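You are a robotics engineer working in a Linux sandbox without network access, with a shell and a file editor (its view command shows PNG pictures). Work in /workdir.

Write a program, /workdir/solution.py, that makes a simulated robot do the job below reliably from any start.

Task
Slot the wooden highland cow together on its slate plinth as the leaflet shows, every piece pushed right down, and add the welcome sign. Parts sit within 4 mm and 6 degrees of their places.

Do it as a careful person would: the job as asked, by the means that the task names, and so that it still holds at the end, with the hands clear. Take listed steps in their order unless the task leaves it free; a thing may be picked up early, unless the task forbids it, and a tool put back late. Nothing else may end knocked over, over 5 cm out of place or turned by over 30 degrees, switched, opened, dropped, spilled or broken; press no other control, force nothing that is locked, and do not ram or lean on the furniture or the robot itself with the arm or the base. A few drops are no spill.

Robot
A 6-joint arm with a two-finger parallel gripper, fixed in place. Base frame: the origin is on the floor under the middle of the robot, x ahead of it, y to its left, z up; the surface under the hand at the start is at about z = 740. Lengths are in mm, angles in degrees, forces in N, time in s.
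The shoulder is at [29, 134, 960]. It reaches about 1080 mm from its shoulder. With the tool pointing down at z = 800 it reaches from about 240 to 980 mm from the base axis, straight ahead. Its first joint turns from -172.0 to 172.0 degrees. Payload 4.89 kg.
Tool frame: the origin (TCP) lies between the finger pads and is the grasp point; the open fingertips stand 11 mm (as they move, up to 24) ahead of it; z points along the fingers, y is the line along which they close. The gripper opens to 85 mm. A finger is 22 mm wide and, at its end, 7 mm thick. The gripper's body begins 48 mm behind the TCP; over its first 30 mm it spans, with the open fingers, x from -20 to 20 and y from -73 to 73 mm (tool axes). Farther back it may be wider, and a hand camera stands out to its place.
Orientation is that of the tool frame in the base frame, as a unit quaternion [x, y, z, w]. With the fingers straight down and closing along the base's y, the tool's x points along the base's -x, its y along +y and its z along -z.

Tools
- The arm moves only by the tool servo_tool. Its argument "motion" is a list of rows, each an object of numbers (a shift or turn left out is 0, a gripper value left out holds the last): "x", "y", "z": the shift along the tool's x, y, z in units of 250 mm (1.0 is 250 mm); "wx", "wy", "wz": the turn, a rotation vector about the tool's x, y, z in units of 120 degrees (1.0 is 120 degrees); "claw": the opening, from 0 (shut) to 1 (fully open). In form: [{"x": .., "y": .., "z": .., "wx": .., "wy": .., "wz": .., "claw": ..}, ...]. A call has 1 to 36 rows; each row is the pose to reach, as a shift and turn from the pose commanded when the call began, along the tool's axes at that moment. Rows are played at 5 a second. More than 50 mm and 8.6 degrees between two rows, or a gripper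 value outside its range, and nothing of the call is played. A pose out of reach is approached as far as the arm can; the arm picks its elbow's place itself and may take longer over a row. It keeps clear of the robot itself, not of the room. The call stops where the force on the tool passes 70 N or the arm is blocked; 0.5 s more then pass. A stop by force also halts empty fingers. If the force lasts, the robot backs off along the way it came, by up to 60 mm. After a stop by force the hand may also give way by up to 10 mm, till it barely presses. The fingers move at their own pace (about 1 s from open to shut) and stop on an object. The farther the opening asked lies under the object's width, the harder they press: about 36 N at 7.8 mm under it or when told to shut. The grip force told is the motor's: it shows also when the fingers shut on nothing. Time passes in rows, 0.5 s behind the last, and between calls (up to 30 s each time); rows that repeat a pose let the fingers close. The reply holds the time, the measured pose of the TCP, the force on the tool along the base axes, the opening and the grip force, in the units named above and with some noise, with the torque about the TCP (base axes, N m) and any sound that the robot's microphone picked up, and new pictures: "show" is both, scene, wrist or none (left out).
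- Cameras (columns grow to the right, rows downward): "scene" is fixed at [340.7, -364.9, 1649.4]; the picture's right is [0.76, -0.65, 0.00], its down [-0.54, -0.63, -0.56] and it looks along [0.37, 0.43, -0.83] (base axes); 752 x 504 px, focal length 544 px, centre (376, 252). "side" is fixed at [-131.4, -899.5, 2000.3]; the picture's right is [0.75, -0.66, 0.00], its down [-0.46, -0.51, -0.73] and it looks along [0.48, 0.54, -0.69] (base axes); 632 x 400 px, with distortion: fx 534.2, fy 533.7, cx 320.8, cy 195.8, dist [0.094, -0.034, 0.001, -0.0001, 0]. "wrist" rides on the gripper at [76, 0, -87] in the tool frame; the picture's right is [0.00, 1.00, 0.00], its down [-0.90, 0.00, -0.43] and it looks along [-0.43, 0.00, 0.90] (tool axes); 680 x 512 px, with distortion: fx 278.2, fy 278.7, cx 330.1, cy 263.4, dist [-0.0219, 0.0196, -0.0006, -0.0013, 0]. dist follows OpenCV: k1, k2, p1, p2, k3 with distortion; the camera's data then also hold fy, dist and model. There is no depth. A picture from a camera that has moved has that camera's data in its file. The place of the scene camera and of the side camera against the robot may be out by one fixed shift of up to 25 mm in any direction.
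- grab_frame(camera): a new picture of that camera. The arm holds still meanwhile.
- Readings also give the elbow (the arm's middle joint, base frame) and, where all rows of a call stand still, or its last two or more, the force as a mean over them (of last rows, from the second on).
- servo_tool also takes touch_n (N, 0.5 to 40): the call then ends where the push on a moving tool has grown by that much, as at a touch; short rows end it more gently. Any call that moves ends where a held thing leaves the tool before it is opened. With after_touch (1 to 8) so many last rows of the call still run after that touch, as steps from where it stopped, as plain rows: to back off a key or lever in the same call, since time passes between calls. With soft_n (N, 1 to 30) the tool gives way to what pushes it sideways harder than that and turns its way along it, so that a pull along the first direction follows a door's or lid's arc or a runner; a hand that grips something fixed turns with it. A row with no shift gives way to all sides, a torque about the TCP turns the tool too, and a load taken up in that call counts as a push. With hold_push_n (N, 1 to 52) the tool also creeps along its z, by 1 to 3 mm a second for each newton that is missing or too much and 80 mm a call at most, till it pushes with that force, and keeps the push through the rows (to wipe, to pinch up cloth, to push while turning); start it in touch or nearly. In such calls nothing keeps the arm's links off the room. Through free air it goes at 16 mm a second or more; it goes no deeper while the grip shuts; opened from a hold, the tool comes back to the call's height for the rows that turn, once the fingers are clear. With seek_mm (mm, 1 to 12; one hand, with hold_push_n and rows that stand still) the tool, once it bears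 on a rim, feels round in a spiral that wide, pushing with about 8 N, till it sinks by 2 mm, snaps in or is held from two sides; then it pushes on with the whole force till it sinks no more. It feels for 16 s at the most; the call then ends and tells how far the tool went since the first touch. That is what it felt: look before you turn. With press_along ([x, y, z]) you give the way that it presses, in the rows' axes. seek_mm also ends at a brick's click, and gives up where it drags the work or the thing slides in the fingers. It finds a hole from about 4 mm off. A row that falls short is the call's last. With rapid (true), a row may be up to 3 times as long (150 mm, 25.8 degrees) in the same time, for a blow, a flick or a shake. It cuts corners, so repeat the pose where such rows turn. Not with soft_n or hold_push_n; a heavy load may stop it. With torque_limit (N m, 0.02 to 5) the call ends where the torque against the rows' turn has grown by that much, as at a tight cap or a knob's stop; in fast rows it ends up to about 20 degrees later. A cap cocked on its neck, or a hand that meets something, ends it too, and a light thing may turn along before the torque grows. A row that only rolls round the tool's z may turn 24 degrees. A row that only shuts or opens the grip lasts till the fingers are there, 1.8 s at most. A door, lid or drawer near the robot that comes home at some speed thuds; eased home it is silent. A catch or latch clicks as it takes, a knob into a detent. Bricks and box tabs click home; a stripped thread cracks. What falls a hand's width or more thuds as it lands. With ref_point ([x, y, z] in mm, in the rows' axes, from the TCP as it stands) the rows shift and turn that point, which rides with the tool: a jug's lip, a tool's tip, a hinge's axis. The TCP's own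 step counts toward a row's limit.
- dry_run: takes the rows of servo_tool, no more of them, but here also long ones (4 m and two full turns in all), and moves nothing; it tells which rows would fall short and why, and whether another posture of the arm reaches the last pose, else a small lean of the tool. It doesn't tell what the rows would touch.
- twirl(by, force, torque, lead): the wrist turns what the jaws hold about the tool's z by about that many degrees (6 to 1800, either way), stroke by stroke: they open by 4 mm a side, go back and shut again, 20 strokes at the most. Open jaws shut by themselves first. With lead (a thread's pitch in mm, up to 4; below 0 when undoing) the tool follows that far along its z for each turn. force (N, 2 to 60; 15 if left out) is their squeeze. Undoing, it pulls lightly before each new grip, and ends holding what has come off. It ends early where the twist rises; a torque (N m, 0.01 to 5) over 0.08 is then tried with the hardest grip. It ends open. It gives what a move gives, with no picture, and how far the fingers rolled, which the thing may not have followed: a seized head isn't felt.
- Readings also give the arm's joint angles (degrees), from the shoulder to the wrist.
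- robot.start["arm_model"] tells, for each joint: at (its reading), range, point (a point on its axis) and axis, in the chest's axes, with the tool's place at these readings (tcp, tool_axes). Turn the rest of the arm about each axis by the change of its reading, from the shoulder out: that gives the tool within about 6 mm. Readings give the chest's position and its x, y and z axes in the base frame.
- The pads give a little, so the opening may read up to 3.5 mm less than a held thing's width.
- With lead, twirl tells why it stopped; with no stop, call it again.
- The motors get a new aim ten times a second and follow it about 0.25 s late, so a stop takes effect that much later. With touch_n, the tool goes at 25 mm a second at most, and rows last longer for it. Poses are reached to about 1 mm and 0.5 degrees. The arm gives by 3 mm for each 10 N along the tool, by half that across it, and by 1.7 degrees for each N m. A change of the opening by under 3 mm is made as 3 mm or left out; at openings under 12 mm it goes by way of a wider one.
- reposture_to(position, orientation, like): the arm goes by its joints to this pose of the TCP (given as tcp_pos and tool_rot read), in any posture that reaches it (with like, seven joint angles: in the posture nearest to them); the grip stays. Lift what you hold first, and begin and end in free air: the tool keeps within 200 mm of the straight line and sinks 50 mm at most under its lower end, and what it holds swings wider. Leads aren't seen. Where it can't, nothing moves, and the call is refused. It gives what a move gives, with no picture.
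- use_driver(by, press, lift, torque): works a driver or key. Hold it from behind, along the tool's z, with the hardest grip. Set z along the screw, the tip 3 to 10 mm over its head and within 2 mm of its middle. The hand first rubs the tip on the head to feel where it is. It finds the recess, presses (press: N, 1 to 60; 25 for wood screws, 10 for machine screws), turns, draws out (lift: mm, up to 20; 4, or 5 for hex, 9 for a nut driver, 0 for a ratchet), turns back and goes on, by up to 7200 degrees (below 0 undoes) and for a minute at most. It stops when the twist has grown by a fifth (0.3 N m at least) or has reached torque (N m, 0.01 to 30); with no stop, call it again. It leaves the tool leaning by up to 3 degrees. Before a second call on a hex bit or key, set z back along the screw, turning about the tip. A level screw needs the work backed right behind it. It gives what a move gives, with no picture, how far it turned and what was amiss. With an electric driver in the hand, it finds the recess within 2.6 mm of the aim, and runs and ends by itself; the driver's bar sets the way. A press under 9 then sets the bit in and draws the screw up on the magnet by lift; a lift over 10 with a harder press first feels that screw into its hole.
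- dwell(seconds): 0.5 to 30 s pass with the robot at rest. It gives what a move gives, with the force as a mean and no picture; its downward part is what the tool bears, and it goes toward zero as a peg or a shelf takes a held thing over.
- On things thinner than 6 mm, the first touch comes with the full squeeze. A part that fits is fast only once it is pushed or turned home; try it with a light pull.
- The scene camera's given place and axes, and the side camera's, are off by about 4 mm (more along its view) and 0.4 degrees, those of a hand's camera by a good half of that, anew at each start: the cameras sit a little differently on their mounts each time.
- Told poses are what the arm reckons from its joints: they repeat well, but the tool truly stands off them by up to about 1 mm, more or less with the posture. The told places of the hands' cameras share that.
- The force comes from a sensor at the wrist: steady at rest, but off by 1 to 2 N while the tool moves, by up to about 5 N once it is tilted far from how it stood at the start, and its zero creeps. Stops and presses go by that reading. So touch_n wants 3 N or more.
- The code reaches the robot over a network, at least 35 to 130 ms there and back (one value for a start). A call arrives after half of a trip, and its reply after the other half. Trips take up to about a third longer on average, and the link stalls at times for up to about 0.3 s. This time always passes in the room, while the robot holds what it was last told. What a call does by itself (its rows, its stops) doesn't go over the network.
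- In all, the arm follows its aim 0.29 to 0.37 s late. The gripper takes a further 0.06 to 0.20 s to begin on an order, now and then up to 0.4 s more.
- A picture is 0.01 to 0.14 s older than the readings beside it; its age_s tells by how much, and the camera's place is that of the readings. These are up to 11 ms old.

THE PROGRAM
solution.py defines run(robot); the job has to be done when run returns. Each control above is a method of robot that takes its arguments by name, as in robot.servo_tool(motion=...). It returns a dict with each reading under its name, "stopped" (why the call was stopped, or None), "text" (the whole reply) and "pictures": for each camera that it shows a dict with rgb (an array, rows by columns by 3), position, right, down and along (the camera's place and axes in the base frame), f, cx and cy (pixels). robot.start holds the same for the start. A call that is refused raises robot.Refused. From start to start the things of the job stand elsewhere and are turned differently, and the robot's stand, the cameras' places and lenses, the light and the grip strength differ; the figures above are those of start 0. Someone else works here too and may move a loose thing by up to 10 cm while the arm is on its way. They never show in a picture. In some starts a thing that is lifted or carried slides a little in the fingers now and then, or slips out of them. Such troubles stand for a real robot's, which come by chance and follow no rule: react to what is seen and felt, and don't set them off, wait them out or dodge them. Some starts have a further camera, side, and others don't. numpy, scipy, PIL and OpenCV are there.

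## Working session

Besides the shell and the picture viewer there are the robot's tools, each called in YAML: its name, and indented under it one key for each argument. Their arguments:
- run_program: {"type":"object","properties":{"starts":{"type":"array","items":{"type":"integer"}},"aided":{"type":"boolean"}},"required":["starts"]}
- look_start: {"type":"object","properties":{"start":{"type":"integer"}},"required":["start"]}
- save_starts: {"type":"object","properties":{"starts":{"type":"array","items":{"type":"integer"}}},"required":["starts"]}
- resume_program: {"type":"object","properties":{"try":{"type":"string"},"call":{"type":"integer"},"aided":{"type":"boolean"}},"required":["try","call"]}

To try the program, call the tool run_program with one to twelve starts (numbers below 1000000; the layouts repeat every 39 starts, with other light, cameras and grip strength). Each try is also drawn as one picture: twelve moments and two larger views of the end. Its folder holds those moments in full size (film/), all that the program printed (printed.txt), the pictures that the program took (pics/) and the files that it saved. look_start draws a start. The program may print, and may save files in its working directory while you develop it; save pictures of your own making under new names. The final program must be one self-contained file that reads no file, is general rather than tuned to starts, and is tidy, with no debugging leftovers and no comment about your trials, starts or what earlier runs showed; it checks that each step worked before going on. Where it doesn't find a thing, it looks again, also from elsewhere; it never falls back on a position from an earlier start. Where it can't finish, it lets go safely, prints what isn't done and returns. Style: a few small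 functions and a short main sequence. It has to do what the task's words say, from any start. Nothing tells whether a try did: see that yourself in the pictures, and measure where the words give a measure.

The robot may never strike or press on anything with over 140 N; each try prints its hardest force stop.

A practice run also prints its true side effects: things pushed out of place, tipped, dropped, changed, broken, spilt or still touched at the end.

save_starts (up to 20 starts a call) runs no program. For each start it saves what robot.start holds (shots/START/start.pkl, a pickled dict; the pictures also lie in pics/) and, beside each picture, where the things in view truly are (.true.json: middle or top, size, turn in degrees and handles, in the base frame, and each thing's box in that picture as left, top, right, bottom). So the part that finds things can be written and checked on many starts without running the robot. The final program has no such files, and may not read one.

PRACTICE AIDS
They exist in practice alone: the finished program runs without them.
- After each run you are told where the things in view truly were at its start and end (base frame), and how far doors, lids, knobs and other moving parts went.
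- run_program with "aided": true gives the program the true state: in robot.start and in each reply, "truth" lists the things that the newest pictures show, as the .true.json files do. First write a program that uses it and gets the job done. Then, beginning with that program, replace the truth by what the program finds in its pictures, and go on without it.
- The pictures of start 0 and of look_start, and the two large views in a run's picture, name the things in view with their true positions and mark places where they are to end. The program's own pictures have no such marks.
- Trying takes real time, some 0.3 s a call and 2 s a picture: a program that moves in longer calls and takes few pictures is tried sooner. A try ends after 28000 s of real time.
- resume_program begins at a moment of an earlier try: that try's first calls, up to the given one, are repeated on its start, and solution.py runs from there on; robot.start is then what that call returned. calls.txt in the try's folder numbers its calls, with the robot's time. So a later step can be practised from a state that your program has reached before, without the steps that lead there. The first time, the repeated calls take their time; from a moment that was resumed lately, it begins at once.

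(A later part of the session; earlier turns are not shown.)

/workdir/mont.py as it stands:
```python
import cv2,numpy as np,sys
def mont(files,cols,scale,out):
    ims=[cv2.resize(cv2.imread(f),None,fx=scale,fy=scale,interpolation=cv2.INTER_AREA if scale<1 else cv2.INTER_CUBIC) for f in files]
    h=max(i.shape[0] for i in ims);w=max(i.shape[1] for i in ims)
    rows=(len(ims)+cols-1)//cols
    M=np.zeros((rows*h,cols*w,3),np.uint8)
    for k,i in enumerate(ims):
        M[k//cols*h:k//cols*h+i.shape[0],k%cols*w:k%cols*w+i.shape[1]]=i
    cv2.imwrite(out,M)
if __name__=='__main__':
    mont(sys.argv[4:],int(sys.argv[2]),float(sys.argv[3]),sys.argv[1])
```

View /workdir/v/a.png

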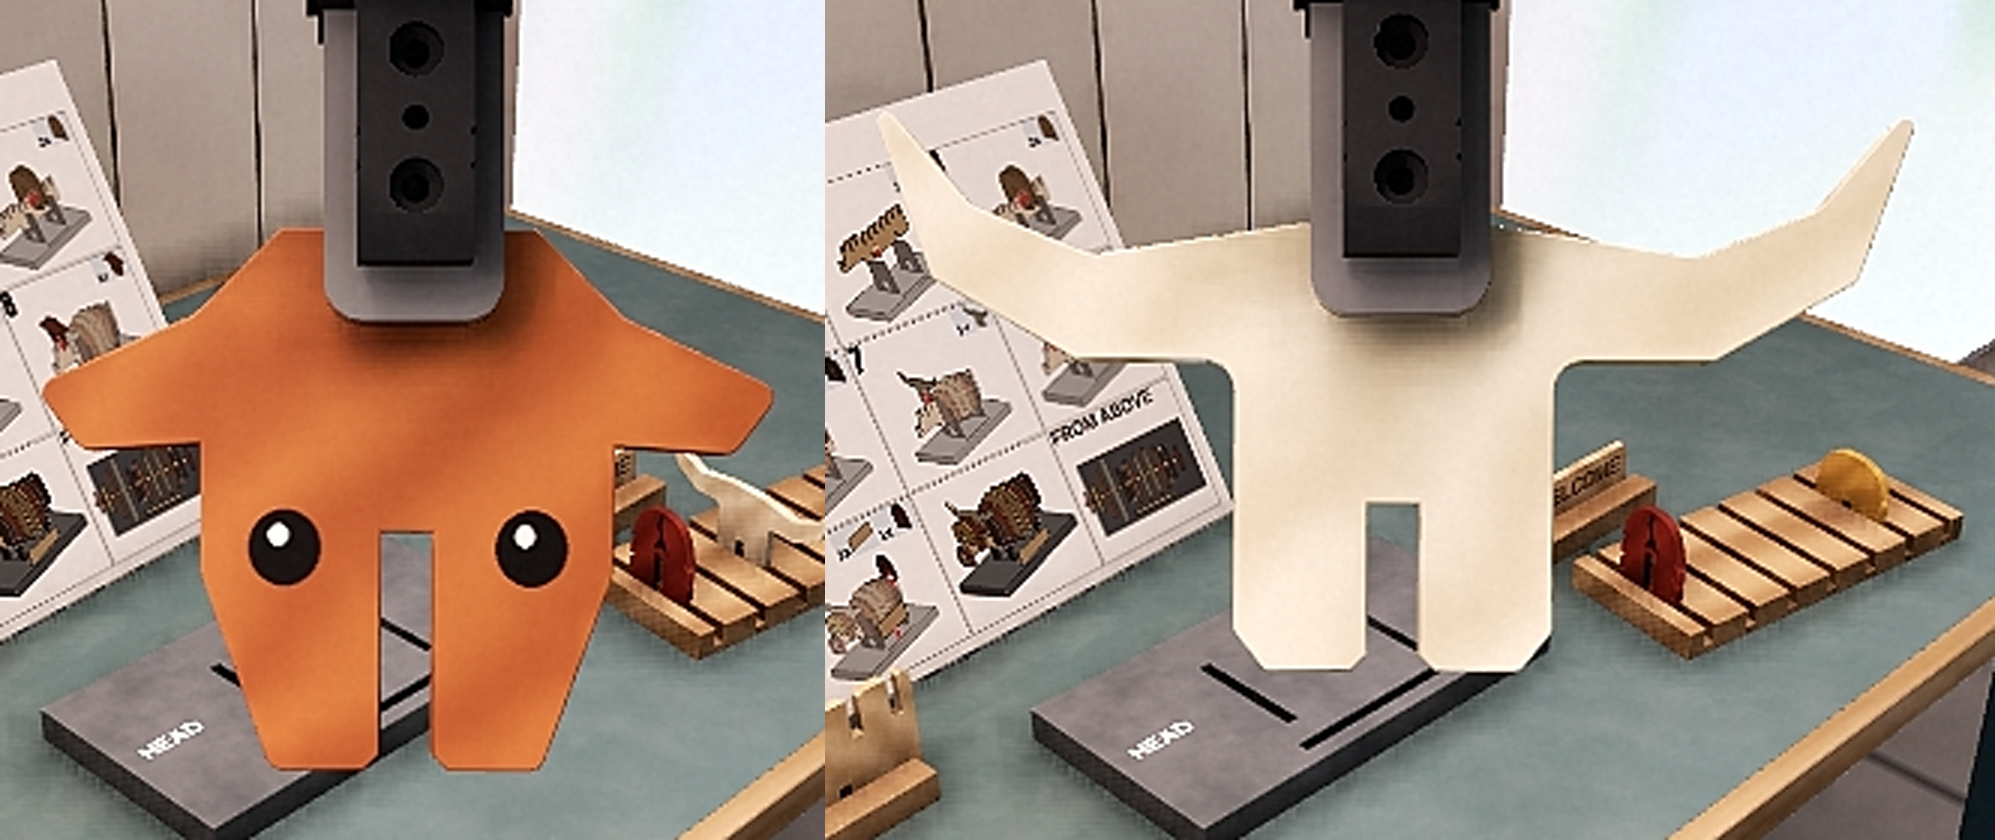

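View /workdir/v/b.png

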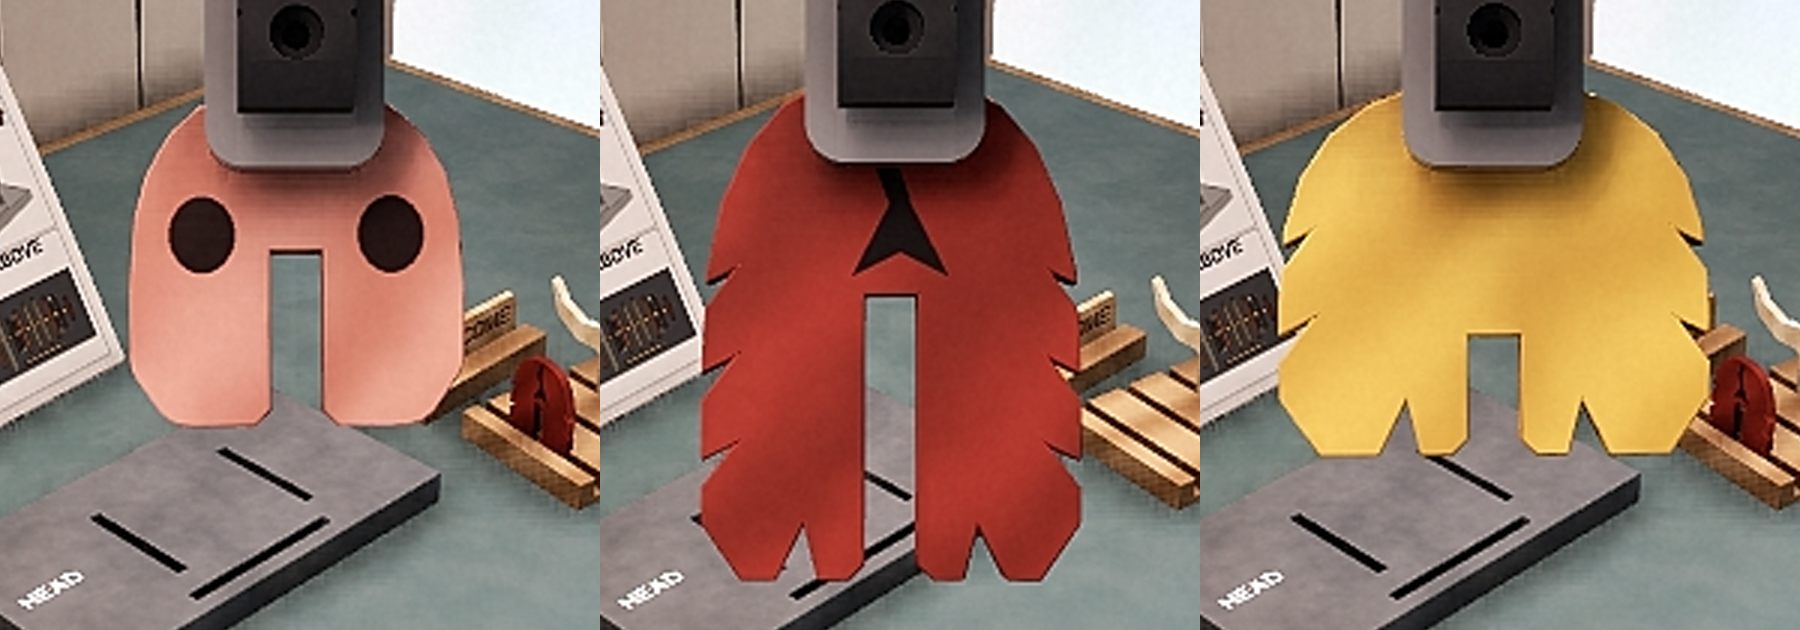

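```bash
cd /workdir
cat > base.py <<'E'
import numpy as np, pickle, os
from scipy.spatial.transform import Rotation as Rot, Slerp
CAM=np.array([76,0,-87.])
def down(yaw=0,pitch=0):
    return Rot.from_euler('z',yaw,degrees=True)*Rot.from_euler('y',-pitch,degrees=True)*Rot.from_quat([0,1,0,0])
class Arm:
    def __init__(s,robot):
        s.r=robot;s.last=robot.start
        s.p=np.array(s.last['tcp_pos']);s.R=Rot.from_matrix(np.array(robot.start['arm_model']['tool_axes']).T) if 'arm_model' in robot.start else Rot.from_quat(s.last['tool_rot'])
    def go(s,p=None,R=None,claw=None,step=45,hold=0,**kw):
        p=s.p if p is None else np.array(p,float);R=s.R if R is None else R
        d=s.R.inv().apply(p-s.p);w=(s.R.inv()*R).as_rotvec(degrees=True)
        n=int(max(1,np.ceil(np.linalg.norm(d)/step),np.ceil(np.linalg.norm(w)/8)))
        n=min(n,36-hold)
        rows=[]
        for k in list(range(1,n+1))+[n]*hold:
            row=dict(zip(['x','y','z','wx','wy','wz'],map(float,np.r_[d*k/n/250,w*k/n/120])))
            if claw is not None: row['claw']=claw/85
            rows.append(row)
        s.last=s.r.servo_tool(motion=rows,**kw)
        m=np.array(s.last['tcp_pos'])
        if s.last['stopped'] and np.linalg.norm(d)>0:
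            f=np.clip((m-s.p)@(p-s.p)/(d@d),0,1);s.p=s.p+f*(p-s.p);s.R=s.R*Rot.from_rotvec(w*f,degrees=True)
        elif 'hold_push_n' in kw: s.p=m;s.R=R
        else: s.p,s.R=p,R
        if 'out of reach' in s.last['text']: print('REACH',p,m);s.p=m;s.R=Rot.from_quat(s.last['tool_rot'])
        return s.last
    def camto(s,c,R,**kw):
        return s.go(np.array(c)-R.apply(CAM),R,**kw)
    def P(s,tag):
        r=s.last
        e=(Rot.from_quat(r['tool_rot'])*s.R.inv()).as_rotvec(degrees=True)
        print(tag,r['tcp_pos'],'e',np.round(r['tcp_pos']-s.p,1),np.round(e,2),'F',r.get('mean force',r['contact_force']),'M',r['moment'],r['opening'],(r['stopped'] or '')[:40],[l for l in r['text'].split('\n') if l.split(':')[0] not in KNOWN and not l.startswith('stopped in')])
KNOWN=('clock','tcp_pos','tool_rot','contact_force','mean force','moment','opening','grasp_force','joint angles','elbow','chest position','chest axes',"joints allow a turn about the tool's z of",'pictures')
E
cat base.py > solution.py; cat >> solution.py <<'E'
def run(robot):
    a=Arm(robot)
    T=robot.start['truth']
    px,py=790,0
    def find(n,side): return [t for t in T if t['name']==n and t['centre'][1]*side>0][0]
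    def pick(t,h,u=0,depth=13):
        c=np.array(t['centre'],float);R=down(t['yaw']);y=np.radians(t['yaw'])
        c[:2]+=u*np.array([np.cos(y),np.sin(y)])
        a.go([a.p[0],a.p[1],940]);a.go([c[0],c[1],940 if u==0 else 900],R,claw=16)
        g=np.array([c[0],c[1],746+h+24.2-depth])
        a.go(g+[0,0,25],R)
        a.go(g,R,step=5,hold=1,touch_n=6)
        a.go(claw=0,hold=5);a.P('grip '+t['name'])
        a.go(g+[0,0,30],R,step=8);a.go([g[0],g[1],900],R)
        return g[2]-746
    for side,y in((1,38.2),(-1,-57.8)):
        L=pick(find('pair of legs',side),89,depth=13)
        a.go([a.p[0],a.p[1],960]);a.go([px,py+y,960],down(0));a.go([px,py+y,760+L+25]);
        a.go([px,py+y,760+L+4],step=5,hold=2,show='wrist');a.P('over')
        if side==1:
            for dy in (-2,-1.5,-1,-.5,0,.5,1,1.5,2):
                a.go([px,py+y+dy,760+L+7],hold=1)
                a.go([px,py+y+dy,760+L+2],step=2.5,hold=1);a.P(' hover')
                a.go([px,py+y+dy,760+L-5],step=1,touch_n=5);a.P(f' try {dy} foot {a.last["tcp_pos"][2]-L:.1f}')
                a.go([px,py+y+dy,760+L+7],step=4)
        a.go([px,py+y+1.5,760+L+2],hold=1)
        a.go([px,py+y+1.5,760+L-5],step=1,touch_n=4);a.P('touch')
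        a.go(hold=3,hold_push_n=15,seek_mm=4);a.P('seek')
        a.go(hold=8,hold_push_n=30);a.P(f'push foot {a.last["tcp_pos"][2]-L:.1f}')
        a.go(a.p+[0,0,1.5],hold=2);a.P('relax')
        a.go(claw=16,hold=4);a.P('open')
        a.go(a.p+[0,0,40],hold=1,show='both')
        print([(t['name'],t['centre'],t['yaw'],t['tilt'],t['foot_top_z']) for t in a.last['truth'] if 'legs' in t['name'] or 'plinth' in t['name']])
    # is the plinth loose?
    a.go([690,60,900],down(0),claw=0);a.go([706,60,772],hold=1)
    for k in range(5):
        a.go(a.p+[1.5,0,0],step=2,hold=2);a.P('plinth push')
    a.go([690,60,772]);a.go([690,0,960],show='both')
    print([(t['name'],t['centre'],t['size']) for t in a.last['truth'] if 'holder' in t['name'] or 'plinth' in t['name']])
E
```

```text
(no output)
```

run_program:
  starts: [0]
  aided: true

```text
start 0: the program ran to its end; ended at 151 s after 81 calls; force stops 0; side effects: none; picture: runs/008_start0/film.png
truly, at the start (base frame, mm): large rib middle [746.0, 380.0, 794.0], turned -33.0 degrees; pair of legs middle [727.0, 352.0, 790.0], turned -33.0 degrees; cow face middle [709.0, 323.0, 780.0], turned -33.0 degrees; small rib middle [691.0, 295.0, 783.0], turned -33.0 degrees; cow muzzle middle [672.0, 266.0, 767.0], turned -33.0 degrees; medium rib middle [654.0, 238.0, 789.0], turned -33.0 degrees; cow tail middle [756.0, -181.0, 778.0], turned -9.0 degrees; medium rib middle [750.0, -214.0, 789.0], turned -9.0 degrees; pair of horns middle [745.0, -248.0, 783.0], turned -9.0 degrees; pair of legs middle [739.0, -281.0, 790.0], turned -9.0 degrees; small rib middle [734.0, -315.0, 783.0], turned -9.0 degrees; cow fringe middle [728.0, -349.0, 769.0], turned -9.0 degrees; large rib middle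 [723.0, -382.0, 794.0], turned -9.0 degrees; cow backbone middle [874.0, 357.0, 783.0], turned -95.0 degrees; welcome sign middle [865.0, -286.0, 765.0], turned -104.0 degrees; slotted holder middle [700.0, 309.0, 749.0], turned -123.0 degrees
truly, at the end (base frame, mm): large rib middle [746.0, 380.0, 794.0], turned -33.0 degrees; pair of legs middle [792.0, 40.0, 791.0], turned 0.0 degrees; cow face middle [709.0, 323.0, 780.0], turned -33.0 degrees; small rib middle [691.0, 295.0, 783.0], turned -33.0 degrees; medium rib middle [654.0, 238.0, 789.0], turned -33.0 degrees; cow tail middle [756.0, -180.0, 778.0], turned -9.0 degrees; medium rib middle [750.0, -214.0, 789.0], turned -9.0 degrees; pair of horns middle [745.0, -247.0, 783.0], turned -9.0 degrees; pair of legs middle [790.0, -17.0, 763.0], turned 0.0 degrees; small rib middle [734.0, -314.0, 783.0], turned -9.0 degrees; cow fringe middle [729.0, -348.0, 769.0], turned -9.0 degrees; large rib middle [723.0, -382.0, 794.0], turned -9.0 degrees; cow backbone middle [874.0, 357.0, 783.0], turned -95.0 degrees; welcome sign middle [865.0, -286.0, 765.0], turned -104.0 degrees; slate plinth middle [791.0, 0.0, 750.0], turned -90.0 degrees; slotted holder middle [740.0, -281.0, 749.0], turned -99.0 degrees
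in row 4: it sank and bears agai ['the tool went since the first touch: [-0.4, -2.6, -14.3]']
push foot 744.6 [789.7, 36.8, 844.8] e [0. 0. 0.] [ 0.34 -1.15  0.  ] F [-6.66, 0.75, 24.85] M [0.06, 0.1, 0.01] 5.9  []
relax [789.7, 36.8, 844.8] e [ 0.   0.  -1.5] [ 0.34 -1.15  0.  ] F [-7.69, 0.83, 26.79] M [0.08, 0.13, 0.01] 5.9  []
open [789.7, 36.7, 844.8] e [ 0.  -0.1 -1.5] [ 0.34 -1.15  0.  ] F [0.02, -0.13, 0.41] M [0.03, 0.0, 0.0] 15.9  []
[('pair of legs', [790.0, 40.0, 791.0], 0.0, 3, [746.0, 835.0]), ('pair of legs', [739.0, -281.0, 790.0], -9.0, 0, [746.0, 835.0]), ('slate plinth', [790.0, 0.0, 750.0], -90.0, 0, [740.0, 760.0])]
grip pair of legs [739.3, -281.0, 829.2] e [  0.3   0.  -17. ] [ 0.4  -0.72  0.05] F [-0.34, -0.47, 0.17] M [-0.05, -0.01, 0.0] 5.9  []
over [790.1, -57.5, 849.6] e [  0.1   0.3 -14.6] [ 0.34 -0.69  0.03] F [0.02, -0.18, 0.34] M [0.04, -0.03, 0.01] 0.0  []
touch [790.1, -56.0, 840.1] e [  0.1   0.3 -15.1] [ 0.34 -0.69  0.03] F [0.1, -0.1, 0.1] M [0.02, 0.02, 0.01] 0.0  []
seek [786.9, -52.7, 783.9] e [0. 0. 0.] [ 0.23 -0.57  0.03] F [-0.75, -1.77, 6.66] M [-0.03, 0.09, 0.05] 0.0  ['the tool went since the first touch: [-4.2, 2.8, 0.0]']
push foot 683.6 [787.1, -52.7, 783.8] e [0. 0. 0.] [ 0.46 -0.23  0.03] F [-7.87, -0.83, 27.18] M [0.13, 0.51, 0.02] 0.0  []
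relax [787.0, -52.7, 783.8] e [-0.1  0.  -1.5] [ 0.23 -0.34  0.03] F [-6.06, -1.99, 25.97] M [0.07, 0.43, 0.02] 0.0  []
open [787.1, -52.7, 784.2] e [ 0.   0.  -1.1] [ 0.34 -0.11  0.03] F [0.02, 0.05, 1.1] M [-0.01, 0.04, 0.0] 15.9  []
[('pair of legs', [790.0, 40.0, 791.0], 0.0, 3, [746.0, 835.0]), ('pair of legs', [789.0, -17.0, 763.0], 0.0, 90, [760.0, 766.0]), ('slate plinth', [790.0, 0.0, 750.0], -90.0, 0, [740.0, 760.0])]
plinth push [706.1, 61.2, 763.9] e [-1.4  1.2 -8.1] [ 0.34 -0.34  0.  ] F [-7.94, -0.05, 16.2] M [0.02, 0.34, 0.0] 0.0  []
plinth push [707.4, 61.0, 763.7] e [-1.6  1.  -8.3] [ 0.34 -0.23  0.  ] F [-9.8, -0.29, 16.58] M [0.0, 0.37, -0.01] 0.0  []
plinth push [709.4, 61.1, 763.8] e [-1.1  1.1 -8.2] [ 0.34 -0.23  0.  ] F [-10.21, 0.83, 16.65] M [-0.04, 0.33, -0.03] 0.0  []
plinth push [709.4, 61.1, 763.8] e [-2.6  1.1 -8.2] [ 0.34 -0.23  0.  ] F [-13.09, -0.41, 17.28] M [0.03, 0.29, -0.01] 0.0  []
plinth push [710.4, 61.3, 763.7] e [-3.1  1.3 -8.3] [ 0.34 -0.11  0.  ] F [-16.47, 0.43, 18.41] M [-0.05, 0.36, -0.05] 0.0  []
[('slate plinth', [791.0, 0.0, 750.0], [260.0, 140.0, 20.0]), ('slotted holder', [740.0, -281.0, 749.0], [236.0, 100.0, 18.0])]
```

```bash
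cd /workdir; cat runs/008_start0/printed.txt | cut -c1-330
```

```text
grip pair of legs [727.0, 352.1, 846.0] e [ 0.   0.1 -0.2] [ 0.22 -0.07  0.23] F [0.27, -0.02, 0.01] M [-0.02, 0.05, 0.02] 5.9  []
over [790.3, 38.1, 864.2] e [ 0.3 -0.1  0. ] [ 0.23  0.23 -0.11] F [-0.13, 0.06, 0.03] M [-0.06, -0.01, 0.0] 5.9  []
 hover [790.2, 36.7, 862.4] e [0.2 0.5 0.2] [ 0.23  0.23 -0.11] F [0.1, -0.2, 0.1] M [0.03, 0.0, -0.01] 5.9  []
 try -2 foot 754.9 [789.7, 36.5, 855.1] e [-0.3  0.3 -0.1] [ 0.23  0.23 -0.11] F [-0.5, -0.2, 0.4] M [0.09, -0.05, 0.01] 5.9  []
 hover [789.9, 36.6, 862.1] e [-0.1 -0.1 -0.1] [ 0.23  0.23 -0.11] F [0.0, -0.3, 0.0] M [0.05, 0.0, -0.01] 5.9  []
 try -1.5 foot 755.0 [789.9, 36.7, 855.2] e [-0.1  0.   0. ] [ 0.23  0.23 -0.11] F [-0.2, -0.1, 0.2] M [0.05, -0.02, 0.02] 5.9  []
 hover [790.6, 37.6, 862.3] e [0.6 0.4 0.1] [ 0.23  0.23 -0.11] F [0.0, 0.0, 0.3] M [0.01, 0.0, 0.0] 5.9  []
 try -1 foot 755.0 [789.9, 37.2, 855.2] e [-0.1  0.   0. ] [ 0.23  0.23 -0.11] F [-0.1, 0.0, 0.3] M [0.0, 0.03, 0.02] 5.9  []
 hover [790.1, 37.4, 862.5] e [ 0.1 -0.3  0.3] [ 0.23  0.23 -0.11] F [0.0, 0.3, 0.6] M [-0.04, 0.01, -0.01] 5.9  []
 try -0.5 foot 755.0 [790.1, 37.3, 855.2] e [ 0.1 -0.4  0. ] [ 0.23  0.23 -0.11] F [-0.1, 0.1, -0.1] M [0.0, -0.01, 0.0] 5.9  []
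 hover [790.0, 38.3, 862.0] e [ 0.   0.1 -0.2] [ 0.23  0.23 -0.11] F [0.5, 0.0, -0.1] M [0.0, 0.08, 0.0] 5.9  []
 try 0 foot 754.7 [789.9, 37.9, 854.9] e [-0.1 -0.3 -0.3] [ 0.11  0.23 -0.11] F [-0.5, -0.6, 0.2] M [0.02, -0.05, 0.02] 5.9  []
 hover [789.7, 38.8, 862.3] e [-0.3  0.1  0.1] [ 0.23  0.23 -0.11] F [-0.1, 0.0, -0.1] M [0.01, 0.0, 0.01] 5.9  []
 try 0.5 foot 755.3 [790.0, 38.3, 855.5] e [ 0.  -0.4  0.3] [ 0.11  0.23 -0.11] F [0.0, -0.6, 0.5] M [-0.02, 0.01, 0.02] 5.9  []
 hover [789.9, 39.6, 862.0] e [-0.1  0.4 -0.2] [ 0.23  0.23 -0.11] F [0.0, -0.4, 0.5] M [0.04, 0.0, 0.0] 5.9  []
 try 1 foot 759.9 [790.0, 39.6, 860.1] e [0.  0.4 0. ] [ 0.23  0.11 -0.11] F [0.3, -0.1, 0.3] M [0.0, -0.01, 0.0] 5.9 stopped in row 7: the force on the tool  []
 hover [790.1, 39.4, 862.3] e [ 0.1 -0.3  0.1] [ 0.23  0.23 -0.11] F [-0.3, 0.3, -0.1] M [-0.04, -0.04, 0.0] 5.9  []
 try 1.5 foot 759.9 [790.0, 39.4, 860.1] e [ 0.  -0.3  0. ] [ 0.23  0.11 -0.11] F [0.1, 0.0, 0.6] M [0.01, -0.03, 0.0] 5.9 stopped in row 6: the force on the tool  []
 hover [790.0, 40.5, 862.1] e [ 0.   0.3 -0.1] [ 0.23  0.23 -0.11] F [-0.8, 0.0, -0.2] M [0.02, -0.12, 0.0] 5.9  []
 try 2 foot 760.0 [790.0, 40.6, 860.2] e [0.  0.4 0. ] [ 0.23  0.11 -0.11] F [0.0, 0.0, 0.7] M [0.02, -0.05, 0.0] 5.9 stopped in row 6: the force on the tool  []
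touch [789.7, 39.3, 860.1] e [-0.3 -0.4  0. ] [ 0.11  0.   -0.11] F [-0.4, 0.2, 0.4] M [-0.03, -0.04, 0.0] 5.9 stopped in row 6: the force on the tool  []
seek [789.5, 36.8, 846.0] e [0. 0. 0.] [ 0.46 -0.57 -0.11] F [-1.25, 0.16, 7.68] M [0.03, -0.03, -0.01] 5.9 stopped in row 4: it sank and bears agai ['the tool went since the first touch: [-0.4, -2.6, -14.3]']
push foot 744.6 [789.7, 36.8, 844.8] e [0. 0. 0.] [ 0.34 -1.15  0.  ] F [-6.66, 0.75, 24.85] M [0.06, 0.1, 0.01] 5.9  []
relax [789.7, 36.8, 844.8] e [ 0.   0.  -1.5] [ 0.34 -1.15  0.  ] F [-7.69, 0.83, 26.79] M [0.08, 0.13, 0.01] 5.9  []
open [789.7, 36.7, 844.8] e [ 0.  -0.1 -1.5] [ 0.34 -1.15  0.  ] F [0.02, -0.13, 0.41] M [0.03, 0.0, 0.0] 15.9  []
[('pair of legs', [790.0, 40.0, 791.0], 0.0, 3, [746.0, 835.0]), ('pair of legs', [739.0, -281.0, 790.0], -9.0, 0, [746.0, 835.0]), ('slate plinth', [790.0, 0.0, 750.0], -90.0, 0, [740.0, 760.0])]
grip pair of legs [739.3, -281.0, 829.2] e [  0.3   0.  -17. ] [ 0.4  -0.72  0.05] F [-0.34, -0.47, 0.17] M [-0.05, -0.01, 0.0] 5.9  []
over [790.1, -57.5, 849.6] e [  0.1   0.3 -14.6] [ 0.34 -0.69  0.03] F [0.02, -0.18, 0.34] M [0.04, -0.03, 0.01] 0.0  []
touch [790.1, -56.0, 840.1] e [  0.1   0.3 -15.1] [ 0.34 -0.69  0.03] F [0.1, -0.1, 0.1] M [0.02, 0.02, 0.01] 0.0  []
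seek [786.9, -52.7, 783.9] e [0. 0. 0.] [ 0.23 -0.57  0.03] F [-0.75, -1.77, 6.66] M [-0.03, 0.09, 0.05] 0.0  ['the tool went since the first touch: [-4.2, 2.8, 0.0]']
push foot 683.6 [787.1, -52.7, 783.8] e [0. 0. 0.] [ 0.46 -0.23  0.03] F [-7.87, -0.83, 27.18] M [0.13, 0.51, 0.02] 0.0  []
relax [787.0, -52.7, 783.8] e [-0.1  0.  -1.5] [ 0.23 -0.34  0.03] F [-6.06, -1.99, 25.97] M [0.07, 0.43, 0.02] 0.0  []
open [787.1, -52.7, 784.2] e [ 0.   0.  -1.1] [ 0.34 -0.11  0.03] F [0.02, 0.05, 1.1] M [-0.01, 0.04, 0.0] 15.9  []
[('pair of legs', [790.0, 40.0, 791.0], 0.0, 3, [746.0, 835.0]), ('pair of legs', [789.0, -17.0, 763.0], 0.0, 90, [760.0, 766.0]), ('slate plinth', [790.0, 0.0, 750.0], -90.0, 0, [740.0, 760.0])]
plinth push [706.1, 61.2, 763.9] e [-1.4  1.2 -8.1] [ 0.34 -0.34  0.  ] F [-7.94, -0.05, 16.2] M [0.02, 0.34, 0.0] 0.0  []
plinth push [707.4, 61.0, 763.7] e [-1.6  1.  -8.3] [ 0.34 -0.23  0.  ] F [-9.8, -0.29, 16.58] M [0.0, 0.37, -0.01] 0.0  []
plinth push [709.4, 61.1, 763.8] e [-1.1  1.1 -8.2] [ 0.34 -0.23  0.  ] F [-10.21, 0.83, 16.65] M [-0.04, 0.33, -0.03] 0.0  []
plinth push [709.4, 61.1, 763.8] e [-2.6  1.1 -8.2] [ 0.34 -0.23  0.  ] F [-13.09, -0.41, 17.28] M [0.03, 0.29, -0.01] 0.0  []
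plinth push [710.4, 61.3, 763.7] e [-3.1  1.3 -8.3] [ 0.34 -0.11  0.  ] F [-16.47, 0.43, 18.41] M [-0.05, 0.36, -0.05] 0.0  []
[('slate plinth', [791.0, 0.0, 750.0], [260.0, 140.0, 20.0]), ('slotted holder', [740.0, -281.0, 749.0], [236.0, 100.0, 18.0])]
```

```bash
cd /workdir; sed -n 48,64p runs/008_start0/calls.txt; ls runs/008_start0/pics/*.png | tr '\n' ' '; python3 mont.py v/a.png 2 1.3 $(ls runs/008_start0/pics/*wrist.png | sed -n 2,5p)
```

```text
48 72.4 s servo_tool
49 74.3 s servo_tool
50 79.8 s servo_tool
51 82.4 s servo_tool
52 83.7 s servo_tool
53 86.5 s servo_tool
54 87.7 s servo_tool
55 88.9 s servo_tool
56 91.3 s servo_tool
57 92.5 s servo_tool
58 94.4 s servo_tool
59 96.8 s servo_tool
60 98.4 s servo_tool
61 99.3 s servo_tool
62 100.5 s servo_tool
63 102.7 s servo_tool
64 103.9 s servo_tool
runs/008_start0/pics/000_scene.png runs/008_start0/pics/000_side.png runs/008_start0/pics/000_wrist.png runs/008_start0/pics/013_wrist.png runs/008_start0/pics/068_scene.png runs/008_start0/pics/068_wrist.png runs/008_start0/pics/081_wrist.png runs/008_start0/pics/091_scene.png runs/008_start0/pics/091_wrist.png runs/008_start0/pics/101_scene.png runs/008_start0/pics/101_wrist.png 
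```

View /workdir/v/a.png

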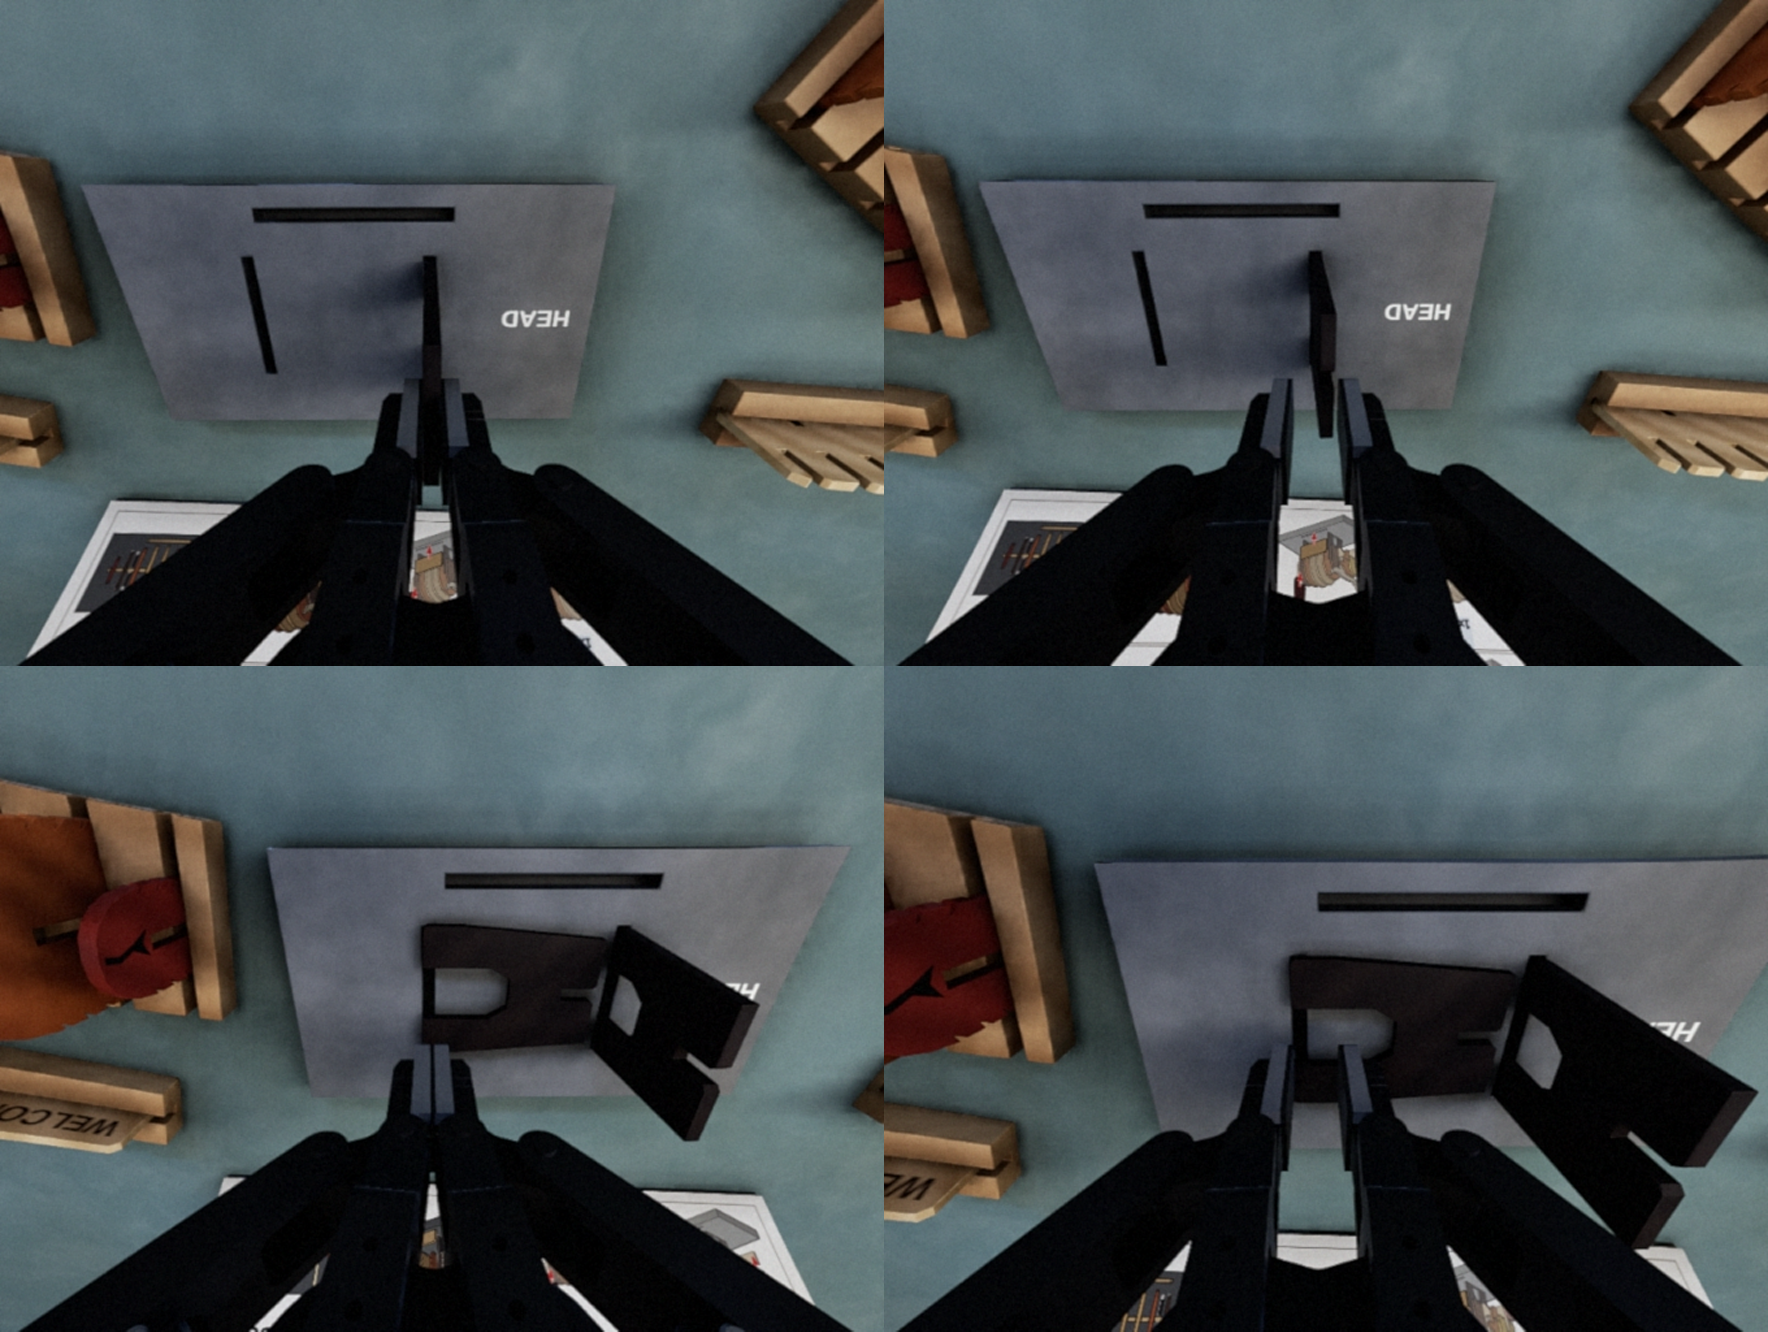

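```bash
cd /workdir; python3 - <<'E'
s=open('base.py').read()
s=s.replace("        m=np.array(s.last['tcp_pos'])\n","        m=np.array(s.last['tcp_pos'])\n        if s.last['stopped'] and 'as was asked' not in s.last['stopped']: print('STOPPED',s.last['clock'],m,s.last['opening'],s.last['stopped'])\n")
open('base.py','w').write(s)
E
cat base.py > solution.py; cat >> solution.py <<'E'
def run(robot):
    a=Arm(robot)
    T=robot.start['truth']
    px,py=790,0
    def find(n,side): return [t for t in T if t['name']==n and t['centre'][1]*side>0][0]
    def tr(*names):
        r=robot.grab_frame(camera='wrist')
        print('   ',[(t['name'],t['centre'],t['yaw'],t['tilt'],t['foot_top_z']) for t in r['truth'] if any(n in t['name'] for n in names) and abs(t['centre'][1])<150])
    def pick(t,h,u=0,depth=13):
        c=np.array(t['centre'],float);R=down(t['yaw']);y=np.radians(t['yaw'])
        c[:2]+=u*np.array([np.cos(y),np.sin(y)])
        a.go([a.p[0],a.p[1],940]);a.go([c[0],c[1],940 if u==0 else 900],R,claw=16)
        g=np.array([c[0],c[1],746+h+24.2-depth])
        a.go(g+[0,0,25],R)
        a.go(g,R,step=5,hold=1,touch_n=6)
        a.go(claw=0,hold=5);a.P('grip '+t['name'])
        a.go(g+[0,0,30],R,step=8);a.go([g[0],g[1],900],R)
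        return g[2]-746
    for side,y in((1,37.5),(-1,-58.5)):
        L=pick(find('pair of legs',side),89,depth=13)
        a.go([a.p[0],a.p[1],960]);a.go([px,py+y,960],down(0));a.go([px,py+y,760+L+25]);
        a.go([px,py+y,760+L+4],step=5,hold=2);a.P('over')
        a.go([px,py+y,740+L],step=2,touch_n=5);a.P(f'in foot {a.last["tcp_pos"][2]-L:.1f}')
        if side==1:
            p0=a.p.copy()
            for d in ([0,1.2,0],[0,2.4,0],[0,3.6,0],[0,0,0],[0,-1.2,0],[0,-2.4,0],[0,-3.6,0],[0,0,0],[1.2,0,0],[2.4,0,0],[3.6,0,0],[0,0,0],[-1.2,0,0],[-2.4,0,0],[-3.6,0,0],[0,0,0]):
                a.go(p0+d+[0,0,1.5],hold=2);a.P(f' side {d}')
            a.go(p0)
        a.go(claw=16,hold=4);a.P('open')
        a.go(a.p+[0,0,40],hold=1)
        tr('legs')
    for dy in (7,-7):
        p0=np.array([px,py-58.5,a.p[2]])
        a.go(p0-[0,0,40]);a.go(p0+[0,dy*1.3,-40],step=1,hold=2);a.P('lean');a.go(p0-[0,0,40],step=1);a.go(p0,hold=3);tr('legs')
    a.go(p0-[0,0,40]);a.go(claw=0,hold=5);a.go(claw=16,hold=4);a.go(p0,hold=3);tr('legs')
    a.go(claw=0,hold=3);a.go(p0+[15,0,0]);a.go(p0+[15,0,-40],step=2,touch_n=5);a.P('top')
    for k in range(4):
        a.go(a.p-[0,0,4],step=2,hold=2);a.P('press')
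    a.go(p0,hold=2);tr('legs')
E
```

```text
(no output)
```

run_program:
  starts: [0]
  aided: true

```text
start 0: the program ran to its end; ended at 112 s after 71 calls; force stops 0; side effects: none; picture: runs/009_start0/film.png
truly, at the start (base frame, mm): large rib middle [746.0, 380.0, 794.0], turned -33.0 degrees; pair of legs middle [727.0, 352.0, 790.0], turned -33.0 degrees; cow face middle [709.0, 323.0, 780.0], turned -33.0 degrees; small rib middle [691.0, 295.0, 783.0], turned -33.0 degrees; cow muzzle middle [672.0, 266.0, 767.0], turned -33.0 degrees; medium rib middle [654.0, 238.0, 789.0], turned -33.0 degrees; cow tail middle [756.0, -181.0, 778.0], turned -9.0 degrees; medium rib middle [750.0, -214.0, 789.0], turned -9.0 degrees; pair of horns middle [745.0, -248.0, 783.0], turned -9.0 degrees; pair of legs middle [739.0, -281.0, 790.0], turned -9.0 degrees; small rib middle [734.0, -315.0, 783.0], turned -9.0 degrees; cow fringe middle [728.0, -349.0, 769.0], turned -9.0 degrees; large rib middle [723.0, -382.0, 794.0], turned -9.0 degrees; cow backbone middle [874.0, 357.0, 783.0], turned -95.0 degrees; welcome sign middle [865.0, -286.0, 765.0], turned -104.0 degrees; slotted holder middle [700.0, 309.0, 749.0], turned -123.0 degrees
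truly, at the end (base frame, mm): large rib middle [746.0, 380.0, 794.0], turned -33.0 degrees; pair of legs middle [790.0, 38.0, 790.0], turned 0.0 degrees; cow face middle [709.0, 323.0, 780.0], turned -33.0 degrees; small rib middle [691.0, 295.0, 783.0], turned -33.0 degrees; medium rib middle [654.0, 238.0, 789.0], turned -33.0 degrees; cow tail middle [756.0, -181.0, 778.0], turned -9.0 degrees; medium rib middle [750.0, -214.0, 789.0], turned -9.0 degrees; pair of horns middle [745.0, -248.0, 783.0], turned -9.0 degrees; pair of legs middle [790.0, -58.0, 791.0], turned 0.0 degrees; small rib middle [734.0, -315.0, 783.0], turned -9.0 degrees; cow fringe middle [728.0, -349.0, 769.0], turned -9.0 degrees; large rib middle [723.0, -382.0, 794.0], turned -9.0 degrees; cow backbone middle [874.0, 357.0, 783.0], turned -95.0 degrees; welcome sign middle [865.0, -286.0, 765.0], turned -104.0 degrees; slate plinth middle [790.0, 0.0, 750.0], turned -90.0 degrees; leaflet middle [1057.0, -9.0, 873.0], turned -93.0 degrees
7 0.2 0.5] [-0.11 -0.46  0.11] F [2.94, 0.14, 0.82] M [-0.05, -0.3, 0.0] 5.9  []
 side [-3.6, 0, 0] [787.3, 37.4, 854.1] e [ 0.9 -0.1  0.4] [ 0.   -0.57  0.  ] F [3.59, 0.37, 1.65] M [0.01, -0.26, -0.03] 5.9  []
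 side [0, 0, 0] [789.8, 37.7, 853.9] e [-0.2  0.2  0.2] [-0.11  0.34  0.11] F [-1.63, -0.01, -0.18] M [-0.01, 0.24, -0.01] 5.9  []
open [790.8, 37.8, 852.4] e [0.8 0.3 0.2] [-0.11  0.11  0.11] F [-0.52, 0.21, 0.29] M [0.02, -0.07, 0.0] 15.9  []
    [('pair of legs', [790.0, 38.0, 791.0], 0.0, 1, [746.0, 835.0])]
grip pair of legs [739.6, -281.2, 846.4] e [ 0.6 -0.2  0.2] [ 0.11 -0.12 -0.06] F [-0.08, 0.03, 0.39] M [-0.04, -0.02, 0.01] 5.9  []
over [790.3, -58.4, 864.0] e [ 0.3  0.1 -0.2] [0. 0. 0.] F [-0.05, 0.09, 0.25] M [0.05, 0.04, 0.0] 5.9  []
in foot 758.2 [790.3, -58.6, 858.4] e [ 0.3 -0.1  0. ] [0.   0.11 0.  ] F [0.2, 0.5, -0.1] M [-0.05, 0.03, -0.01] 5.9 stopped in row 6: the force on the tool  []
open [790.3, -58.5, 858.4] e [0.3 0.  0. ] [0. 0. 0.] F [-0.07, 0.15, -0.26] M [-0.04, -0.04, -0.01] 15.9  []
    [('pair of legs', [790.0, 38.0, 791.0], 0.0, 0, [746.0, 835.0]), ('pair of legs', [790.0, -58.0, 791.0], 0.0, 1, [746.0, 835.0])]
lean [790.4, -49.6, 858.4] e [ 0.4 -0.2  0. ] [0. 0. 0.] F [0.01, -0.1, -0.29] M [0.03, -0.01, 0.0] 15.9  []
    [('pair of legs', [790.0, 38.0, 791.0], 0.0, 0, [746.0, 835.0]), ('pair of legs', [790.0, -57.0, 791.0], 0.0, 2, [746.0, 835.0])]
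lean [790.7, -67.3, 858.5] e [0.7 0.3 0.1] [0. 0. 0.] F [-0.1, 0.08, 0.11] M [0.02, -0.02, -0.01] 15.9  []
    [('pair of legs', [790.0, 38.0, 790.0], 0.0, 0, [746.0, 835.0]), ('pair of legs', [790.0, -60.0, 791.0], 0.0, 2, [746.0, 835.0])]
    [('pair of legs', [790.0, 38.0, 790.0], 0.0, 0, [746.0, 835.0]), ('pair of legs', [790.0, -59.0, 791.0], 0.0, 1, [746.0, 835.0])]
top [805.5, -58.3, 858.6] e [0.5 0.2 0.2] [0. 0. 0.] F [-0.1, -0.1, 1.4] M [0.01, 0.02, 0.0] 0.0  []
press [805.5, -58.5, 858.5] e [0.5 0.  4.1] [-0.11  0.    0.  ] F [-1.6, -0.05, 7.98] M [0.0, 0.07, 0.02] 0.0  []
press [805.3, -59.3, 858.6] e [ 0.3 -0.8  8.2] [-0.23 -0.11  0.  ] F [-3.41, -0.22, 15.6] M [-0.06, 0.14, 0.01] 0.0  []
press [805.3, -59.0, 858.6] e [ 0.3 -0.5 12.2] [-0.34 -0.11  0.  ] F [-5.16, -0.38, 23.24] M [-0.07, 0.24, 0.01] 0.0  []
press [805.3, -59.0, 858.6] e [ 0.3 -0.5 16.2] [-0.34 -0.11  0.  ] F [-6.48, -0.53, 30.96] M [-0.12, 0.22, 0.0] 0.0  []
    [('pair of legs', [790.0, 38.0, 790.0], 0.0, 0, [746.0, 835.0]), ('pair of legs', [790.0, -59.0, 791.0], 0.0, 1, [746.0, 835.0])]
```

```bash
cd /workdir; head -20 runs/009_start0/printed.txt | cut -c1-200
```

```text
grip pair of legs [727.2, 352.2, 846.1] e [ 0.2  0.2 -0.1] [ 0.22 -0.07  0.23] F [0.27, -0.01, -0.03] M [-0.02, 0.05, 0.02] 5.9  []
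over [790.5, 37.6, 864.8] e [0.5 0.1 0.6] [-0.11  0.    0.11] F [-0.34, -0.32, 0.63] M [0.05, -0.03, 0.01] 5.9  []
in foot 752.0 [789.7, 37.5, 852.2] e [-0.3  0.   0. ] [-0.11 -0.11  0.11] F [-0.1, 0.0, 0.8] M [0.01, -0.05, 0.0] 5.9 stopped in row 10: the force on the tool []
 side [0, 1.2, 0] [790.6, 38.6, 853.5] e [ 0.6 -0.1 -0.2] [-0.23  0.23  0.  ] F [-0.85, -0.65, -0.63] M [-0.06, 0.07, -0.02] 5.9  []
 side [0, 2.4, 0] [790.2, 39.7, 853.5] e [ 0.2 -0.2 -0.2] [-0.34  0.    0.  ] F [-0.03, -1.3, -0.06] M [-0.09, 0.03, 0.0] 5.9  []
 side [0, 3.6, 0] [790.4, 40.8, 853.6] e [ 0.4 -0.3 -0.1] [-0.34 -0.11  0.  ] F [0.17, -1.76, 0.19] M [-0.13, -0.03, -0.03] 5.9  []
 side [0, 0, 0] [790.5, 38.0, 853.5] e [ 0.5  0.5 -0.2] [0. 0. 0.] F [-0.17, 0.42, 0.0] M [0.08, -0.04, -0.02] 5.9  []
 side [0, -1.2, 0] [790.6, 37.1, 853.6] e [ 0.6  0.8 -0.1] [0.11 0.   0.  ] F [-0.25, 1.02, 0.12] M [0.11, 0.01, -0.03] 5.9  []
 side [0, -2.4, 0] [790.4, 35.3, 853.6] e [ 0.4  0.2 -0.1] [0.23 0.   0.  ] F [-0.06, 1.48, -0.02] M [0.16, -0.01, -0.01] 5.9  []
 side [0, -3.6, 0] [790.3, 34.5, 853.6] e [ 0.3  0.6 -0.1] [0.23 0.   0.  ] F [-0.28, 1.93, 0.15] M [0.15, 0.0, -0.03] 5.9  []
 side [0, 0, 0] [790.2, 37.7, 853.5] e [ 0.2  0.2 -0.2] [-0.23 -0.11  0.  ] F [0.09, -0.65, -0.23] M [-0.08, -0.05, -0.01] 5.9  []
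 side [1.2, 0, 0] [791.2, 37.8, 853.9] e [0.  0.3 0.2] [-0.11  0.34  0.11] F [-2.48, -0.29, 0.4] M [0.0, 0.23, -0.01] 5.9  []
 side [2.4, 0, 0] [791.8, 38.1, 854.1] e [-0.6  0.6  0.4] [-0.11  0.34  0.11] F [-3.05, -0.13, 0.56] M [0.01, 0.24, -0.03] 5.9  []
 side [3.6, 0, 0] [792.9, 37.7, 854.4] e [-0.7  0.2  0.7] [0.   0.46 0.11] F [-3.62, -0.06, 1.46] M [0.04, 0.24, 0.0] 5.9  []
 side [0, 0, 0] [790.6, 37.6, 853.7] e [0.6 0.1 0. ] [ 0.   -0.46  0.  ] F [1.91, 0.19, 0.41] M [0.04, -0.25, -0.02] 5.9  []
 side [-1.2, 0, 0] [790.1, 37.3, 853.9] e [ 1.3 -0.2  0.2] [ 0.   -0.46  0.  ] F [2.55, 0.28, 0.5] M [-0.02, -0.24, -0.02] 5.9  []
 side [-2.4, 0, 0] [789.3, 37.7, 854.2] e [1.7 0.2 0.5] [-0.11 -0.46  0.11] F [2.94, 0.14, 0.82] M [-0.05, -0.3, 0.0] 5.9  []
 side [-3.6, 0, 0] [787.3, 37.4, 854.1] e [ 0.9 -0.1  0.4] [ 0.   -0.57  0.  ] F [3.59, 0.37, 1.65] M [0.01, -0.26, -0.03] 5.9  []
 side [0, 0, 0] [789.8, 37.7, 853.9] e [-0.2  0.2  0.2] [-0.11  0.34  0.11] F [-1.63, -0.01, -0.18] M [-0.01, 0.24, -0.01] 5.9  []
open [790.8, 37.8, 852.4] e [0.8 0.3 0.2] [-0.11  0.11  0.11] F [-0.52, 0.21, 0.29] M [0.02, -0.07, 0.0] 15.9  []
```

```bash
cd /workdir; cat base.py > solution.py; cat >> solution.py <<'E'
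def run(robot):
    a=Arm(robot)
    cam=robot.start['pictures']['scene']
    al=cam['along'];dn=cam['down']
    x=al;z=dn;y=np.cross(z,x)
    a.go([600,100,1050],down(60));a.go([600,250,1050],down(120));
    Rs=Rot.from_matrix(np.c_[x,y,z])
    a.go(cam['position']+al*300+dn*40,Rs,hold=3,claw=12,show='scene');a.P('show')
E
```

```text
(no output)
```

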